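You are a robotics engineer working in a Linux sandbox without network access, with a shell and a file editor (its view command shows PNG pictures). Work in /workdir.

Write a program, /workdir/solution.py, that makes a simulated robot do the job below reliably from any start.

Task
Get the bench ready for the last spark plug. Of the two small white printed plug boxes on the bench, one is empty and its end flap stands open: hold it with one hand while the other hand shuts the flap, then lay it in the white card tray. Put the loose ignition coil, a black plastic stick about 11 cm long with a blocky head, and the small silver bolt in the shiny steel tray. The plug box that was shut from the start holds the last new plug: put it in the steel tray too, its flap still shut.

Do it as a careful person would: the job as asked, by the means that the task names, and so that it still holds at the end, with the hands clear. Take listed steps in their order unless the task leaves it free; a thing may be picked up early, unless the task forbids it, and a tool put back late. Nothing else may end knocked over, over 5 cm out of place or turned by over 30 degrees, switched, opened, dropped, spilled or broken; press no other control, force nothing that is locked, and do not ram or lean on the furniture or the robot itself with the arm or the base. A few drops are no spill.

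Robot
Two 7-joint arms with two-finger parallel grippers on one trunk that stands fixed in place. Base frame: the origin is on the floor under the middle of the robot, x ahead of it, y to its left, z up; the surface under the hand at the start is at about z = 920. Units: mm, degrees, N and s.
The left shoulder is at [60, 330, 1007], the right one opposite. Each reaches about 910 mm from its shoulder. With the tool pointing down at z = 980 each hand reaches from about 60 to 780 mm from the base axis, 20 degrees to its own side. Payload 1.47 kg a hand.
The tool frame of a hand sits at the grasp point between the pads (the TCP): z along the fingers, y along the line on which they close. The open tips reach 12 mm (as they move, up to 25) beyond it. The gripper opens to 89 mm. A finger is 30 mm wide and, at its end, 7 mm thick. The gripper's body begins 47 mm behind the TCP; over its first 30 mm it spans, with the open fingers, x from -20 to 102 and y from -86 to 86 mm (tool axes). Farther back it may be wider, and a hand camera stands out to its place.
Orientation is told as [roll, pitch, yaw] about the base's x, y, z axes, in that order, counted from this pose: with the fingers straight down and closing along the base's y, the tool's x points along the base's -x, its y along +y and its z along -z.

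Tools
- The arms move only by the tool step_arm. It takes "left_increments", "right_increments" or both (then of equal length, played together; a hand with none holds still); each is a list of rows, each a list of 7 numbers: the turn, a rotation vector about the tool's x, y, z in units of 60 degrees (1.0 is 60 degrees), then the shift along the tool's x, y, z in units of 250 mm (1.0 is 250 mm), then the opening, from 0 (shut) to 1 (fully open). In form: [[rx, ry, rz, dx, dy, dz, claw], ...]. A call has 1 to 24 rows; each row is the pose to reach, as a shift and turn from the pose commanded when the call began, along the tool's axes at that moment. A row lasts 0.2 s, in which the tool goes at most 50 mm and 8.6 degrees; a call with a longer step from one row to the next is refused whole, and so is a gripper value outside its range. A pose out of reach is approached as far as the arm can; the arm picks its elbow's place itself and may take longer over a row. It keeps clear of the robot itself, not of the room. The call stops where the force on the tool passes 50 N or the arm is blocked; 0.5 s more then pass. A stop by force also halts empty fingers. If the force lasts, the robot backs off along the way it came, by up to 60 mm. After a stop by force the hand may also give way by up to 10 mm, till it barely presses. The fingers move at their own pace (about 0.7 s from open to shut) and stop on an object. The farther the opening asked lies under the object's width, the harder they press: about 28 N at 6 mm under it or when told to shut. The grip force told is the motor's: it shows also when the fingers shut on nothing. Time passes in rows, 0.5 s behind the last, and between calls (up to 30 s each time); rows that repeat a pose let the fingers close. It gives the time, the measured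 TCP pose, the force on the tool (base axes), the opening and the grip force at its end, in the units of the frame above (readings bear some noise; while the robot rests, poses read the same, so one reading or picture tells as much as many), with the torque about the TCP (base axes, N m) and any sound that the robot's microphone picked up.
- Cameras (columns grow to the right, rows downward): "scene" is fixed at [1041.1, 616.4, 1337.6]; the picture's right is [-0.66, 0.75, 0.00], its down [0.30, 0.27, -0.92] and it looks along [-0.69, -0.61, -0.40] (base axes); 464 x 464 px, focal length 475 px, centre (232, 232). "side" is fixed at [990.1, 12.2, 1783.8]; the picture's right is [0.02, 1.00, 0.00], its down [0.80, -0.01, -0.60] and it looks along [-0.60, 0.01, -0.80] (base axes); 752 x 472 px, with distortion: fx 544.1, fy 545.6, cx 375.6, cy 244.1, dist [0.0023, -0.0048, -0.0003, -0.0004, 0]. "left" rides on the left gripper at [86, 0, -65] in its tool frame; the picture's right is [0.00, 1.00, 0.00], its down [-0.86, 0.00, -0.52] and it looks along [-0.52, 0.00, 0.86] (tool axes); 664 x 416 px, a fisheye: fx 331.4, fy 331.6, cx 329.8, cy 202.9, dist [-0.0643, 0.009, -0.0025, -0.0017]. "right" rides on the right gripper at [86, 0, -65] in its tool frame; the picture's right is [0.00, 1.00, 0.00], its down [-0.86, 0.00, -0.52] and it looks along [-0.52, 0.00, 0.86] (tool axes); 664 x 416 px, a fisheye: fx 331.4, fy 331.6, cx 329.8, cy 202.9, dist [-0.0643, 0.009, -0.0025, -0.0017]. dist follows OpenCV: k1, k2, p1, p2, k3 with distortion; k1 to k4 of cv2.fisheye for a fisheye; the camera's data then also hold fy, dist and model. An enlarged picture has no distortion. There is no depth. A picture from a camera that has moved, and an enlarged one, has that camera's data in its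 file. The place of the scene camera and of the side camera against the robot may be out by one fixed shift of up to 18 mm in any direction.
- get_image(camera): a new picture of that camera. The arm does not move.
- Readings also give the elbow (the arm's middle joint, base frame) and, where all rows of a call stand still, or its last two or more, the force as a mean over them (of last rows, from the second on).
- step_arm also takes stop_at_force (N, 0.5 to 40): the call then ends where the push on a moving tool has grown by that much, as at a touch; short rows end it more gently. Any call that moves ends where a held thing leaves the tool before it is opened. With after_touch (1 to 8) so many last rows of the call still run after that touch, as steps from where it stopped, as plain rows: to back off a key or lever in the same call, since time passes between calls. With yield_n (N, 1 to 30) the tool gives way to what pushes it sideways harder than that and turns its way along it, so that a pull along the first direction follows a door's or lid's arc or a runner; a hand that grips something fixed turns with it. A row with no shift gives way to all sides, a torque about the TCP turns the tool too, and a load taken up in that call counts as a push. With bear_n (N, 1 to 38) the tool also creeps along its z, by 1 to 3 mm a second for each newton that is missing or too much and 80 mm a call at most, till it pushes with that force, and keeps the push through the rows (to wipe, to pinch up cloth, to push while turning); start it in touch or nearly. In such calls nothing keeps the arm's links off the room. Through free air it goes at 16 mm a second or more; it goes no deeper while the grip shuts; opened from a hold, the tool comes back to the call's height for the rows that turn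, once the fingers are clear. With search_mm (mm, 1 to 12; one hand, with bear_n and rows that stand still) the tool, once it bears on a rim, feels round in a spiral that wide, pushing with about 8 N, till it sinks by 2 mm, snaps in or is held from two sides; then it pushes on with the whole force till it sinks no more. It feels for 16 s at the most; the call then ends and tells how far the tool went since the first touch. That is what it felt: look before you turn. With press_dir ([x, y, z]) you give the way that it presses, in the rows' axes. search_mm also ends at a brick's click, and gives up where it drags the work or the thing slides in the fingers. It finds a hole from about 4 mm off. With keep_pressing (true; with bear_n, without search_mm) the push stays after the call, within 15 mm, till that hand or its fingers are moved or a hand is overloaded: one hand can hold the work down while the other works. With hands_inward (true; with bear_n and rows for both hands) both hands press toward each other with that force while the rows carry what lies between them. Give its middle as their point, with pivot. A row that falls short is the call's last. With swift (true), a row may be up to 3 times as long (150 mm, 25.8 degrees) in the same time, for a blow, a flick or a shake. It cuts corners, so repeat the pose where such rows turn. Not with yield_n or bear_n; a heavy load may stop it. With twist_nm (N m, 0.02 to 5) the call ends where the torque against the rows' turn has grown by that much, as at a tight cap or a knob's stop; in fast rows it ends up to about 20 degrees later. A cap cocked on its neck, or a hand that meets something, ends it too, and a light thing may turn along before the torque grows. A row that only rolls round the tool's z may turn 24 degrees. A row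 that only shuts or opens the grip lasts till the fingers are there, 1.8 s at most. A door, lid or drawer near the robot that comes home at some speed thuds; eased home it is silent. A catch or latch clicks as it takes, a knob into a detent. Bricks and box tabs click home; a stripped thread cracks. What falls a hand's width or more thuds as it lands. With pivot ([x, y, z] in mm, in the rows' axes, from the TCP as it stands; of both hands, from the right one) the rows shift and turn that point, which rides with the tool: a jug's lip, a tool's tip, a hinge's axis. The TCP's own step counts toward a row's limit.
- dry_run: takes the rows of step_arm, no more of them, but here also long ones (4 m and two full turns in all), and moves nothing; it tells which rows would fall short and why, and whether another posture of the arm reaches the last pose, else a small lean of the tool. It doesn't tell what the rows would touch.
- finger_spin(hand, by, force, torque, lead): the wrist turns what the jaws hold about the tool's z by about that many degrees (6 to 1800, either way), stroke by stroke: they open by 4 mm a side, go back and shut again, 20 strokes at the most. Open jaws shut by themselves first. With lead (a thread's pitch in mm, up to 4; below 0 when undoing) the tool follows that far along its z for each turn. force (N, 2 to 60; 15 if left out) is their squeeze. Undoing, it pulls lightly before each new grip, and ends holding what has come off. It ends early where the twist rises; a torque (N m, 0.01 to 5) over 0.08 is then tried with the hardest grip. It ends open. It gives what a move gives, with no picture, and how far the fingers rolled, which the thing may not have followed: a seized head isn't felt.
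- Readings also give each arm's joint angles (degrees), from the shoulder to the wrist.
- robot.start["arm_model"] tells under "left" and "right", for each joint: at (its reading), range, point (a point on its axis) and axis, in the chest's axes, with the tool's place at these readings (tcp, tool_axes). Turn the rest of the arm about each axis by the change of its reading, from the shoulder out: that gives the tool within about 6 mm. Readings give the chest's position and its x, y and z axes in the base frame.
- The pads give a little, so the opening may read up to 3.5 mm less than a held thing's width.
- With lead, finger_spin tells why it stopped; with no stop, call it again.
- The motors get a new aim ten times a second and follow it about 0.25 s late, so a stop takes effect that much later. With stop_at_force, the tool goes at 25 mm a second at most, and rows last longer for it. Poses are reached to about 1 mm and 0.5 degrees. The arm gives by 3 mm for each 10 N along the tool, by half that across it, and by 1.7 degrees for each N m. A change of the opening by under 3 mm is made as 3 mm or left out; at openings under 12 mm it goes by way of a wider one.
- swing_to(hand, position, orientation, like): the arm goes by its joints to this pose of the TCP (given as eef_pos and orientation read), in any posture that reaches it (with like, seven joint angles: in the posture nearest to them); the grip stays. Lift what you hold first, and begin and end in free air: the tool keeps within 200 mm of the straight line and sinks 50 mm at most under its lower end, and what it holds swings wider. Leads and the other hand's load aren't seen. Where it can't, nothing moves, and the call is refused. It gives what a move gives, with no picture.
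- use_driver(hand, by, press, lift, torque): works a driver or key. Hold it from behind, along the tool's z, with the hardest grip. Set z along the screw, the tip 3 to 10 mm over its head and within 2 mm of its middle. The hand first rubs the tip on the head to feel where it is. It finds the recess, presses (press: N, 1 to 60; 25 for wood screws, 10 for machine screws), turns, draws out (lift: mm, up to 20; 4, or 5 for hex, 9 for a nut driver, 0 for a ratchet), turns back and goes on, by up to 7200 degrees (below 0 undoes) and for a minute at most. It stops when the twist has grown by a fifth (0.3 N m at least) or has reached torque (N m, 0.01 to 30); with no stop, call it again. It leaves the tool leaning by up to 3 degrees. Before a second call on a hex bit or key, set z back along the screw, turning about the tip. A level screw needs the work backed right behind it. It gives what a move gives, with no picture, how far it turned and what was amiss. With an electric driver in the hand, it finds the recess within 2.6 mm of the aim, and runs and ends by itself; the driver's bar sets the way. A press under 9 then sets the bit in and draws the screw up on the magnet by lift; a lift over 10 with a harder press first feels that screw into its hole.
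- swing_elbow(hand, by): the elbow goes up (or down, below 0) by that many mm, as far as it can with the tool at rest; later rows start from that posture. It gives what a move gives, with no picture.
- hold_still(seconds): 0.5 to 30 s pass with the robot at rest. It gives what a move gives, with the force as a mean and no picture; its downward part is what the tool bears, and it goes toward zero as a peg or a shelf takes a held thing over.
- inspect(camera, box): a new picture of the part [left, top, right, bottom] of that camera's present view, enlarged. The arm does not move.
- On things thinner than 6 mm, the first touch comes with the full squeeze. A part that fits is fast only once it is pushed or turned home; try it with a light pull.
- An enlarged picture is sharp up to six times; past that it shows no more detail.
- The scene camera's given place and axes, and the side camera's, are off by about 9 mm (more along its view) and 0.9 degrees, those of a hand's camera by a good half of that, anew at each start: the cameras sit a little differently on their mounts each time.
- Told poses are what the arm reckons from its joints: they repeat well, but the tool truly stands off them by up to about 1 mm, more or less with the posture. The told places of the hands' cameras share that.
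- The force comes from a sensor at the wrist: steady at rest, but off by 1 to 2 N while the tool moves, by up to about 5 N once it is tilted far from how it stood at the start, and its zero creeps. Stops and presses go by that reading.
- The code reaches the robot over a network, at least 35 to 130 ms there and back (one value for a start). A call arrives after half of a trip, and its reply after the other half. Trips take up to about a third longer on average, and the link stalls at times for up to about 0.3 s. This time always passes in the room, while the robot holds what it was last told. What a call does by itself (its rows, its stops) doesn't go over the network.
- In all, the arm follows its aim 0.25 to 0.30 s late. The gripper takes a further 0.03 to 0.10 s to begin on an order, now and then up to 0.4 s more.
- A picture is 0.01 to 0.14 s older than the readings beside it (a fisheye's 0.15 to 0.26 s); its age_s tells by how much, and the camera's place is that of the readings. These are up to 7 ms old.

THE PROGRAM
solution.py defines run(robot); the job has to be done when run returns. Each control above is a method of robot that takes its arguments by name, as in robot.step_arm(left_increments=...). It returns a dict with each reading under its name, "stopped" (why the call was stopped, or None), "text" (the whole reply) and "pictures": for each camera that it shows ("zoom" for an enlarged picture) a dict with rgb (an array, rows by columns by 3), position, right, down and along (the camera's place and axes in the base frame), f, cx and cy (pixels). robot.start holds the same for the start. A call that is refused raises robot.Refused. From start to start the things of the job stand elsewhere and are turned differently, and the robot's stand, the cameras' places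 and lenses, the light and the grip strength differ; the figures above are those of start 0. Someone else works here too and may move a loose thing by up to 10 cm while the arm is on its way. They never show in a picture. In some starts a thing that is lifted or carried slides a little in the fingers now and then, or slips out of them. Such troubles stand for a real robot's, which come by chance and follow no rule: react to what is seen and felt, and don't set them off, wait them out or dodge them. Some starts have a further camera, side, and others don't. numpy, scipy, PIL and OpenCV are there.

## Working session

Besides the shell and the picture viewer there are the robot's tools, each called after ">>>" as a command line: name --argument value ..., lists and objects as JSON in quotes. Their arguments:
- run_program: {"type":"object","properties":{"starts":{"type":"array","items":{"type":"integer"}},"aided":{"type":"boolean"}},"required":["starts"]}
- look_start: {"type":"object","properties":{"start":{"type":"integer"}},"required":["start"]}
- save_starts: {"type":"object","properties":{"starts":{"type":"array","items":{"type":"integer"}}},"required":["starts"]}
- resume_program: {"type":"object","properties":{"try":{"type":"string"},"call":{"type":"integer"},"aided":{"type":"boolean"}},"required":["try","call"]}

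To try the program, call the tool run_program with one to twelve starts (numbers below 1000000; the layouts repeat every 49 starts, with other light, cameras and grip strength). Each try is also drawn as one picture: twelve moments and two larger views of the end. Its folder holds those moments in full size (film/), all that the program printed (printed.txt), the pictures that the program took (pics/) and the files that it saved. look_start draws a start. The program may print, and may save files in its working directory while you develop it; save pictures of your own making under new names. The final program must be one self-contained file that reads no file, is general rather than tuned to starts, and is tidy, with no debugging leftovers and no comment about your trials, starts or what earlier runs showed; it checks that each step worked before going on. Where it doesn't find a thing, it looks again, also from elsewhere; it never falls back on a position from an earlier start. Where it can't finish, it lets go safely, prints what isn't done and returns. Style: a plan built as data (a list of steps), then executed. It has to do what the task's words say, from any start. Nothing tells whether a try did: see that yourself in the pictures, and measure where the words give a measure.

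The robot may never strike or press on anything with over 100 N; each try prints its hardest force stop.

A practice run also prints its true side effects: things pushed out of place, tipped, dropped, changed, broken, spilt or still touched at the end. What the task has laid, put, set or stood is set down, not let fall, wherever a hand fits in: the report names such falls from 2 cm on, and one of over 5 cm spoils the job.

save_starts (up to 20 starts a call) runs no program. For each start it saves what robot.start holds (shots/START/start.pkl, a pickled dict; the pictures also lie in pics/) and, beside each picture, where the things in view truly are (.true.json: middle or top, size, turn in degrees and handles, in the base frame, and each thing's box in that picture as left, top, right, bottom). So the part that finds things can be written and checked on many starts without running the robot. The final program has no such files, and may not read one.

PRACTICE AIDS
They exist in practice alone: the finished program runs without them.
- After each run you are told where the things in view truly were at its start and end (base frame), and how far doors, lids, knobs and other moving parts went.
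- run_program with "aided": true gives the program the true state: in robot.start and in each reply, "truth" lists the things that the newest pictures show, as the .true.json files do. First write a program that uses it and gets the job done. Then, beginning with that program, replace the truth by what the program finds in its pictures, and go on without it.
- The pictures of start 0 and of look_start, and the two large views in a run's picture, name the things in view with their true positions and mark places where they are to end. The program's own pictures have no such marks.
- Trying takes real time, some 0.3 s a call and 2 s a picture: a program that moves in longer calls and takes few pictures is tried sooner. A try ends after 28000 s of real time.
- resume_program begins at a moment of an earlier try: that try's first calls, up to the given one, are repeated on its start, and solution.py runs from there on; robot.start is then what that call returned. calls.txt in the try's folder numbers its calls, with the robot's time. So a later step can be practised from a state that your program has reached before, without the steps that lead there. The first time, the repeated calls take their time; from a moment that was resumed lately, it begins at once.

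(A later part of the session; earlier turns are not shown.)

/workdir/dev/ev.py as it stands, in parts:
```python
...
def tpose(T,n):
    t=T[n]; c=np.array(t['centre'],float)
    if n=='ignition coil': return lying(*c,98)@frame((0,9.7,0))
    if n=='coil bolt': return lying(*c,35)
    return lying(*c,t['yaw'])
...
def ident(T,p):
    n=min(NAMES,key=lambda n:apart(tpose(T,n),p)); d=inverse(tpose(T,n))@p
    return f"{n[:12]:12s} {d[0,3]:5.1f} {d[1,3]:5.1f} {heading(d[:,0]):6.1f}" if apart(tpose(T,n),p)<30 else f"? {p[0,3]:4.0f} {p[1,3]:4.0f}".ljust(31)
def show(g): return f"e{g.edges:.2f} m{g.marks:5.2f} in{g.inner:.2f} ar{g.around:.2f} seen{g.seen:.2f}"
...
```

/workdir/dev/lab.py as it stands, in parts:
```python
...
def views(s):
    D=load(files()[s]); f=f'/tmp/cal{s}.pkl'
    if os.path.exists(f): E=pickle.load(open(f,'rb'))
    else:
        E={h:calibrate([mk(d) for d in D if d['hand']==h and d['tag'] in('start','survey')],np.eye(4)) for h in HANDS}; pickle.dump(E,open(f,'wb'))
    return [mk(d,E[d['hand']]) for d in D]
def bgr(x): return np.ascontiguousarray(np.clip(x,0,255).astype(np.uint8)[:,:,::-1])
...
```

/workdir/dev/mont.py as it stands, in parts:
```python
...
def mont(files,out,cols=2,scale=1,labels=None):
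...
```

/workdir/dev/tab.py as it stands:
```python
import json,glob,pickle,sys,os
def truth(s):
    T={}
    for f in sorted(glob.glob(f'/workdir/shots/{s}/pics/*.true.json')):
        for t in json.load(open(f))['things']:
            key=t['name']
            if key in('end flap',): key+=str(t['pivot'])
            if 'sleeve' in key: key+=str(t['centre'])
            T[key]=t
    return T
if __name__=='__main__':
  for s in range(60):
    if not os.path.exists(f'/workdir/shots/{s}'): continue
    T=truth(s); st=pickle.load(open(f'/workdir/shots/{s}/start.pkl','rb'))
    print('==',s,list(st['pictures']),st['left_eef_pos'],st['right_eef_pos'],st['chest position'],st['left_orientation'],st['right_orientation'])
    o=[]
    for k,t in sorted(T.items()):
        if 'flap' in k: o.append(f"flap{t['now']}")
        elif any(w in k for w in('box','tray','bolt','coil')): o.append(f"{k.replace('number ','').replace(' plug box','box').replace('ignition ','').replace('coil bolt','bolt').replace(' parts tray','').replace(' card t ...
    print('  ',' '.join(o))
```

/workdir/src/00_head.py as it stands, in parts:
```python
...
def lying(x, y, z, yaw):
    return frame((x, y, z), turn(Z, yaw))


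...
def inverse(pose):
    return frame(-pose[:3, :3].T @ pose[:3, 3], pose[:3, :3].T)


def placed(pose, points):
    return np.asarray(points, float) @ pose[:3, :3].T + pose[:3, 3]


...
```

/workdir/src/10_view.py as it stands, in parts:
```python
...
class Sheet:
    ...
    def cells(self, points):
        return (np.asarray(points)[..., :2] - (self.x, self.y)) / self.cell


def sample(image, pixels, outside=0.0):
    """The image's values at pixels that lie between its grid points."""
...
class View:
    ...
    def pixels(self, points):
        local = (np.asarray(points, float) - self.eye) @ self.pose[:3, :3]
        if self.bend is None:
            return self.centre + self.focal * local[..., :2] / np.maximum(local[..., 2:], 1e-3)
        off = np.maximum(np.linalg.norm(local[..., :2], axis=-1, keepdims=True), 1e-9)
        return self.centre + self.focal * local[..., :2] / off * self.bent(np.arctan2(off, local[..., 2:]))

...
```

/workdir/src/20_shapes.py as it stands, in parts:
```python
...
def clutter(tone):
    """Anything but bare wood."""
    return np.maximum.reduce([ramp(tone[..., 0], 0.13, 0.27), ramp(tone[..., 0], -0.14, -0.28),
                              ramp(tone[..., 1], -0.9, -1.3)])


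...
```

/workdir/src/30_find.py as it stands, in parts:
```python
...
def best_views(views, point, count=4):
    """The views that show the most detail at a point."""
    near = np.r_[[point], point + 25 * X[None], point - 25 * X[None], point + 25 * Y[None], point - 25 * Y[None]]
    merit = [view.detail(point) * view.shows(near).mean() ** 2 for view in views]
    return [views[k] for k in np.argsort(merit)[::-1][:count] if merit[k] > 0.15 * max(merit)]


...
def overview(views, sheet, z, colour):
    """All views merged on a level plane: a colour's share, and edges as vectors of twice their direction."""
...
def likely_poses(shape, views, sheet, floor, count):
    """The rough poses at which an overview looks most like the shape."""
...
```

View /tmp/m.png

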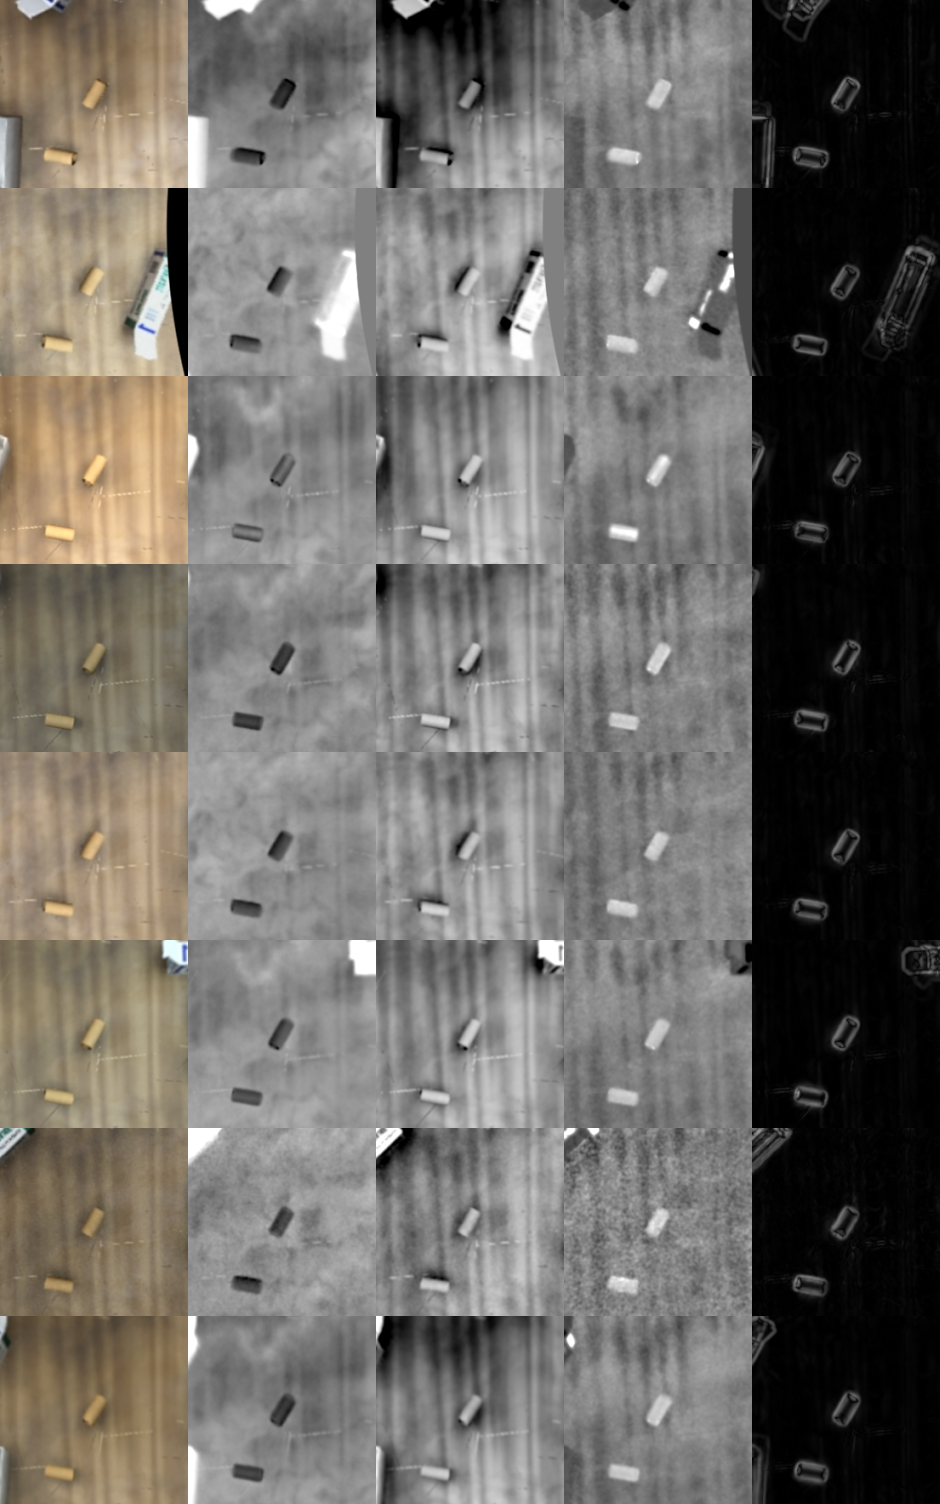

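```bash
cd /workdir; cat > dev/ev4.py <<'E'
exec(open('/workdir/dev/ev.py').read().split("if __name__")[0])
def bench_top(views):
    wood=overview(views,WORK_AREA,BENCH,lambda t:1-clutter(t))[...,0]>0.5
    wood=cv2.morphologyEx(wood.astype(np.uint8),cv2.MORPH_OPEN,np.ones((11,11),np.uint8))
    c=max(cv2.findContours(wood,cv2.RETR_EXTERNAL,cv2.CHAIN_APPROX_SIMPLE)[0],key=cv2.contourArea)
    return cv2.convexHull(c)
for s in map(int,sys.argv[1:]):
    V=views(s); T=V[-1].truth; S=[v for v in V if v.tag in('start','survey')]; hull=bench_top(S)
    for sh in (BOX,COIL,BOLT,CARD_TRAY,STEEL_TRAY):
        P=likely_poses(sh,S,WORK_AREA,BENCH,8); n=0
        for k,p in enumerate(P):
            if cv2.pointPolygonTest(hull,WORK_AREA.cells(p[:3,3]).tolist(),True)<5: continue
            n+=1
            if n>4: break
            W=best_views(S,p[:3,3])
            g=max((fit(sh,W,p@lying(0,0,0,a),(20,4,6) if sh is BOX else (8,6,8)) for a in ((0,180) if sh.two_ended else (0,))),key=lambda g:g.edges+.25*g.marks)
            print(f'{sh.name[:9]:9s}',f'{s:2d}',k,ident(T,g.pose),show(g))
E
(python3 dev/ev4.py 1 4 12 21 > /tmp/a.txt & python3 dev/ev4.py 32 36 46 48 > /tmp/b.txt; wait); cat /tmp/a.txt /tmp/b.txt | sort -s -k1,1 -t' ' | awk '{print}' > /tmp/c.txt; for k in "plug box " "ignition " "bolt " "white car" "steel tra"; do grep "^$k" /tmp/c.txt | sort -k1.45,1.50r -t'|' | awk -v n=$([ "$k" = "plug box " ] && echo 20 || echo 17) 'NR<=n'; echo; done
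```

```text
plug box  12 1 number 1 plu   0.6  -0.3   -0.5 e0.65 m 0.46 in0.96 ar0.24 seen0.93
plug box  48 0 number 1 plu   0.3  -0.2   -0.4 e0.60 m 0.54 in0.96 ar0.24 seen1.00
plug box   4 1 number 3 plu   0.0  -1.8   -0.3 e0.63 m 0.57 in0.96 ar0.17 seen0.89
plug box  32 0 number 1 plu   0.9  -0.8    0.3 e0.68 m 0.47 in0.96 ar0.20 seen0.98
plug box  36 0 number 3 plu   0.1  -0.7    0.3 e0.67 m 0.59 in0.97 ar0.23 seen0.96
plug box  46 0 number 1 plu   0.7  -0.3   -0.3 e0.67 m 0.63 in0.95 ar0.15 seen1.00
plug box  46 1 number 3 plu  -1.0  -0.9    0.3 e0.71 m 0.61 in0.95 ar0.27 seen1.00
plug box  48 1 number 3 plu   0.7  -0.4   -0.3 e0.60 m 0.49 in0.98 ar0.23 seen1.00
plug box   4 0 number 1 plu   0.0   0.8   -0.2 e0.55 m 0.55 in0.98 ar0.22 seen0.92
plug box   1 0 number 1 plu   0.9  -0.6   -0.1 e0.67 m 0.47 in0.95 ar0.22 seen1.00
plug box  36 1 number 1 plu   0.2   0.3    0.1 e0.66 m 0.69 in0.97 ar0.27 seen1.00
plug box   1 3 number 3 plu  -0.3  -0.7   -0.0 e0.63 m 0.42 in0.99 ar0.33 seen1.00
plug box  12 0 number 3 plu   0.4   0.4   -0.0 e0.68 m 0.49 in0.97 ar0.19 seen1.00
plug box  21 0 number 1 plu  -0.3  -0.1    0.0 e0.74 m 0.87 in0.94 ar0.17 seen1.00
plug box  21 1 number 3 plu   0.7  -0.2   -0.0 e0.76 m 0.69 in0.96 ar0.17 seen1.00
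plug box  32 1 number 3 plu  -1.0  -0.7   -0.0 e0.68 m 0.66 in0.97 ar0.20 seen1.00
plug box   1 1 ?  843 -294                     e0.65 m-0.00 in0.49 ar0.17 seen1.00
plug box   1 2 ?  845 -254                     e0.64 m-0.04 in0.45 ar0.22 seen0.98
plug box   4 2 ?  793 -235                     e0.70 m 0.11 in0.37 ar0.17 seen0.93
plug box   4 3 ?  795 -207                     e0.69 m 0.02 in0.37 ar0.23 seen0.87

ignition  12 0 ignition coi  -0.3  -1.8    1.9 e0.72 m 0.00 in0.79 ar0.08 seen0.97
ignition  36 0 ignition coi  -0.8  -0.1    1.9 e0.73 m 0.00 in0.93 ar0.16 seen1.00
ignition   1 0 ignition coi  -0.4  -1.4    1.6 e0.73 m 0.00 in0.67 ar0.05 seen0.96
ignition  46 0 ignition coi  -0.2  -1.7    1.6 e0.72 m 0.00 in0.97 ar0.15 seen0.94
ignition  21 0 ignition coi   0.8  -0.6    1.5 e0.68 m 0.00 in0.95 ar0.09 seen0.96
ignition   4 0 ignition coi   0.0  -0.1    1.2 e0.72 m 0.00 in0.69 ar0.05 seen0.90
ignition  32 0 ignition coi   1.2  -0.6    2.2 e0.76 m 0.00 in0.79 ar0.08 seen1.00
ignition  48 0 ignition coi  -0.8  -1.5    1.2 e0.74 m 0.00 in0.80 ar0.05 seen0.98
ignition   1 1 ?  905  340                     e0.55 m 0.00 in0.67 ar0.19 seen1.00
ignition   1 2 ?  911  407                     e0.51 m 0.00 in0.73 ar0.27 seen1.00
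ignition   1 3 ?  915  472                     e0.58 m 0.00 in0.74 ar0.27 seen0.91
ignition   4 1 ?  856  390                     e0.54 m 0.00 in0.68 ar0.14 seen1.00
ignition   4 2 ?  859  447                     e0.50 m 0.00 in0.69 ar0.21 seen1.00
ignition   4 3 ?  862  522                     e0.57 m 0.00 in0.71 ar0.19 seen0.91
ignition  12 1 ?  859  522                     e0.59 m 0.00 in0.96 ar0.19 seen1.00
ignition  12 2 ?  854  389                     e0.55 m 0.00 in0.82 ar0.22 seen1.00
ignition  12 3 ?  860  462                     e0.57 m 0.00 in0.87 ar0.28 seen0.70

bolt      46 2 coil bolt      2.3   0.3   -1.9 e0.62 m 0.00 in0.95 ar0.01 seen1.00
bolt      12 0 coil bolt      1.6  -0.2   -1.8 e0.66 m 0.00 in0.96 ar0.09 seen1.00
bolt       1 0 coil bolt      1.4   0.6   -4.6 e0.60 m 0.00 in0.96 ar0.09 seen1.00
bolt      36 0 coil bolt      0.5   0.5   -2.6 e0.62 m 0.00 in0.97 ar0.10 seen1.00
bolt       4 1 coil bolt      0.7   1.1   -3.5 e0.58 m 0.00 in0.96 ar0.04 seen1.00
bolt      32 0 coil bolt      1.0   2.0   -2.3 e0.66 m 0.00 in0.99 ar0.08 seen1.00
bolt      48 0 coil bolt      0.8  -0.8   -2.3 e0.68 m 0.00 in0.99 ar0.02 seen1.00
bolt      21 0 coil bolt      1.6   0.9   -4.0 e0.62 m 0.00 in1.00 ar0.13 seen1.00
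bolt       1 1 ?  924  652                     e0.69 m 0.00 in1.00 ar0.28 seen1.00
bolt       1 2 ?  922  610                     e0.66 m 0.00 in0.96 ar0.25 seen1.00
bolt       1 3 ?  715 -454                     e0.69 m 0.00 in0.67 ar0.18 seen1.00
bolt       4 0 ?  664 -642                     e0.76 m 0.00 in0.96 ar0.33 seen1.00
bolt       4 2 ?  780  602                     e0.69 m 0.00 in0.87 ar0.13 seen1.00
bolt       4 3 ?  868  647                     e0.59 m 0.00 in0.84 ar0.29 seen1.00
bolt      12 1 ?  666 -659                     e0.72 m 0.00 in0.94 ar0.33 seen1.00
bolt      12 2 ?  524 -646                     e0.73 m 0.00 in0.89 ar0.23 seen1.00
bolt      12 3 ?  789  475                     e0.62 m 0.00 in0.61 ar0.24 seen1.00

white car 48 2 white card t  -0.4   0.3  179.9 e0.61 m 0.00 in1.00 ar0.30 seen0.87
white car  4 2 steel parts    0.7  -3.6  179.8 e0.53 m 0.00 in1.00 ar0.71 seen0.84
white car  1 0 white card t  -0.0  -0.2  179.7 e0.58 m 0.00 in1.00 ar0.31 seen0.91
white car 36 1 white card t  -0.5  -0.0 -179.7 e0.63 m 0.00 in1.00 ar0.22 seen0.87
white car 46 1 steel parts    0.6   5.4 -179.7 e0.60 m 0.00 in1.00 ar0.62 seen1.00
white car  1 1 steel parts    0.4  -6.1 -179.6 e0.47 m 0.00 in1.00 ar0.69 seen0.86
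white car 32 0 white card t   0.4  -0.9  179.6 e0.61 m 0.00 in1.00 ar0.31 seen0.93
white car  4 0 white card t  -1.1  -0.2 -179.5 e0.56 m 0.00 in1.00 ar0.13 seen0.95
white car 36 0 steel parts   -0.5  -8.9 -179.5 e0.60 m 0.00 in1.00 ar0.51 seen0.87
white car 48 0 steel parts   -0.9   8.9    0.5 e0.52 m 0.00 in1.00 ar0.49 seen0.96
white car 21 3 white card t   0.8   0.3    0.4 e0.63 m 0.00 in1.00 ar0.40 seen0.60
white car 46 0 white card t  -0.5   0.3    0.3 e0.65 m 0.00 in1.00 ar0.17 seen1.00
white car 12 0 white card t   0.7  -0.6    0.2 e0.68 m 0.00 in1.00 ar0.19 seen1.00
white car 12 1 steel parts   -4.0  -9.6    0.2 e0.49 m 0.00 in1.00 ar0.52 seen0.73
white car 32 1 steel parts   -0.7  -3.1   -0.2 e0.59 m 0.00 in1.00 ar0.67 seen1.00
white car 21 1 steel parts   -1.2  -2.9 -177.0 e0.54 m 0.00 in1.00 ar0.72 seen0.96
white car 36 3 ?  758 -161                     e0.35 m 0.00 in0.57 ar0.23 seen1.00

steel tra  4 1 white card t  -2.4   7.7  179.9 e0.30 m 0.00 in0.87 ar0.05 seen0.95
steel tra 21 0 steel parts   -0.4  -0.4  179.9 e0.74 m 0.00 in1.00 ar0.18 seen0.93
steel tra 36 1 white card t  -1.1   7.4 -179.9 e0.39 m 0.00 in0.87 ar0.04 seen0.87
steel tra 48 1 white card t   1.3  -6.0  179.9 e0.44 m 0.00 in0.92 ar0.10 seen0.83
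steel tra  1 1 white card t  -2.6   6.6  179.7 e0.34 m 0.00 in0.89 ar0.12 seen0.89
steel tra  4 0 steel parts    0.4  -1.4 -179.7 e0.69 m 0.00 in1.00 ar0.11 seen0.84
steel tra 36 0 steel parts   -0.1  -0.3 -179.7 e0.76 m 0.00 in1.00 ar0.06 seen0.81
steel tra  1 0 steel parts    1.4  -2.2 -179.5 e0.64 m 0.00 in1.00 ar0.31 seen0.92
steel tra 32 1 white card t   1.8   7.9  179.5 e0.36 m 0.00 in0.89 ar0.17 seen0.95
steel tra 46 0 steel parts    0.8   0.7 -179.5 e0.75 m 0.00 in1.00 ar0.09 seen1.00
steel tra 48 0 steel parts   -0.2  -0.4    0.5 e0.78 m 0.00 in1.00 ar0.04 seen0.95
steel tra 21 5 white card t   0.7  -6.5    0.4 e0.38 m 0.00 in0.90 ar0.20 seen0.62
steel tra 12 0 steel parts    0.1  -0.9    0.3 e0.73 m 0.00 in1.00 ar0.22 seen0.82
steel tra 12 1 white card t   2.7   6.6    0.3 e0.42 m 0.00 in0.91 ar0.08 seen1.00
steel tra 46 1 white card t  -3.2  -7.2    0.3 e0.38 m 0.00 in0.87 ar0.10 seen1.00
steel tra 32 0 steel parts    1.0   1.2   -0.2 e0.74 m 0.00 in1.00 ar0.17 seen1.00
steel tra  1 5 ?  962 -601                     e0.51 m 0.00 in0.63 ar0.35 seen0.45
```

```bash
cd /workdir; cat > dev/ev5.py <<'E'
exec(open('/workdir/dev/ev.py').read().split("if __name__")[0])
ims=[]
for s in (4,21,36,48):
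    V=views(s); T=V[-1].truth
    for n,sh,w in(('ignition coil',COIL,70),('coil bolt',BOLT,25)):
        W=[v for v in V if v.tag==n+' zoom']
        if not W: continue
        g=fit(sh,[v for v in V if v.tag==n],tpose(T,n)); v=W[0]
        k=w/220; u,r=np.meshgrid(np.arange(-220,220)*k,np.arange(-130,130)*-k)
        im=bgr(255*(sample(v.rgb,v.pixels(placed(g.pose,np.dstack([u,r,0*u]))))/255)**0.6)
        o=(sh.outline*(1,-1)/k+(220,130)).astype(np.int32); cv2.polylines(im,[o],True,(0,0,255),1)
        for t in range(-60,61,10): cv2.circle(im,(int(220+t/k),130),1,(0,255,0),-1); cv2.circle(im,(int(220-34/k),int(130+t/k)),1,(0,255,0),-1)
        ims.append(im); print(s,n,placed(inverse(g.pose),v.eye))
mont(ims,'/tmp/m.png',2,1.3)
E
time python3 dev/ev5.py; python3 dev/tab.py | grep == | cut -c1-170 | awk 'NR%6==1'
```

```text
4 ignition coil [-83.66  26.95 208.52]
4 coil bolt [ 87.75   2.55 209.36]
21 ignition coil [-78.22  24.76 200.34]
21 coil bolt [ 80.39   3.63 200.72]
36 ignition coil [-84.65  63.39 194.06]
36 coil bolt [ 88.73  -0.05 204.67]
48 ignition coil [-89.27 -10.75 196.13]
48 coil bolt [ 84.26   4.63 196.12]
== 0 ['scene', 'right', 'left', 'side'] [386.5, 62.2, 1183.3] [327.1, -329.8, 1183.7] [-0.0, 0.0, 1007.1] [0.0, 0.0, 0.0] [0.0, 0.0, 0.0]
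== 6 ['scene', 'right', 'left', 'side'] [296.3, 121.4, 1262.1] [336.5, -201.1, 1252.7] [0.0, -0.1, 1007.1] [0.0, 0.1, -0.1] [0.0, 0.0, 0.0]
== 12 ['scene', 'right', 'left', 'side'] [319.8, 22.6, 1179.5] [306.1, -244.7, 1244.2] [-0.1, 0.0, 1007.0] [0.0, 0.0, 0.0] [0.0, 0.0, -0.1]
== 18 ['scene', 'right', 'left', 'side'] [315.0, 54.8, 1249.4] [327.0, -330.3, 1229.7] [-0.1, 0.1, 1007.3] [0.0, 0.0, 0.0] [0.0, 0.0, 0.0]
== 24 ['scene', 'right', 'left', 'side'] [383.7, 76.7, 1165.7] [329.1, -211.6, 1161.1] [-0.0, 0.1, 1007.1] [0.0, 0.0, 0.0] [-0.1, 0.0, 0.1]
== 30 ['scene', 'right', 'left', 'side'] [386.5, 60.0, 1225.3] [312.3, -236.7, 1183.6] [0.1, 0.2, 1006.8] [0.1, 0.0, 0.0] [0.1, 0.1, 0.0]
== 36 ['scene', 'right', 'left', 'side'] [359.8, 154.8, 1242.4] [359.0, -596.2, 1195.3] [-0.2, -0.1, 1006.9] [0.0, 0.0, 0.0] [0.0, 0.0, 0.0]
== 42 ['scene', 'right', 'left', 'side'] [319.7, 4.0, 1190.2] [261.3, -676.3, 1195.8] [-0.1, -0.0, 1006.8] [0.0, 0.0, -0.2] [0.0, 0.0, -0.1]
== 48 ['scene', 'right', 'left', 'side'] [370.8, 125.4, 1184.6] [433.8, -330.9, 1184.9] [0.0, -0.1, 1006.9] [0.0, 0.0, 0.0] [0.0, 0.0, -0.1]
== 54 ['scene', 'right', 'left', 'side'] [374.4, 113.9, 1228.7] [352.8, -169.9, 1204.5] [-0.1, -0.1, 1007.0] [0.0, -0.1, -0.1] [0.0, 0.0, 0.0]
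real	0m3.419s
user	0m2.864s
sys	0m0.516s
```

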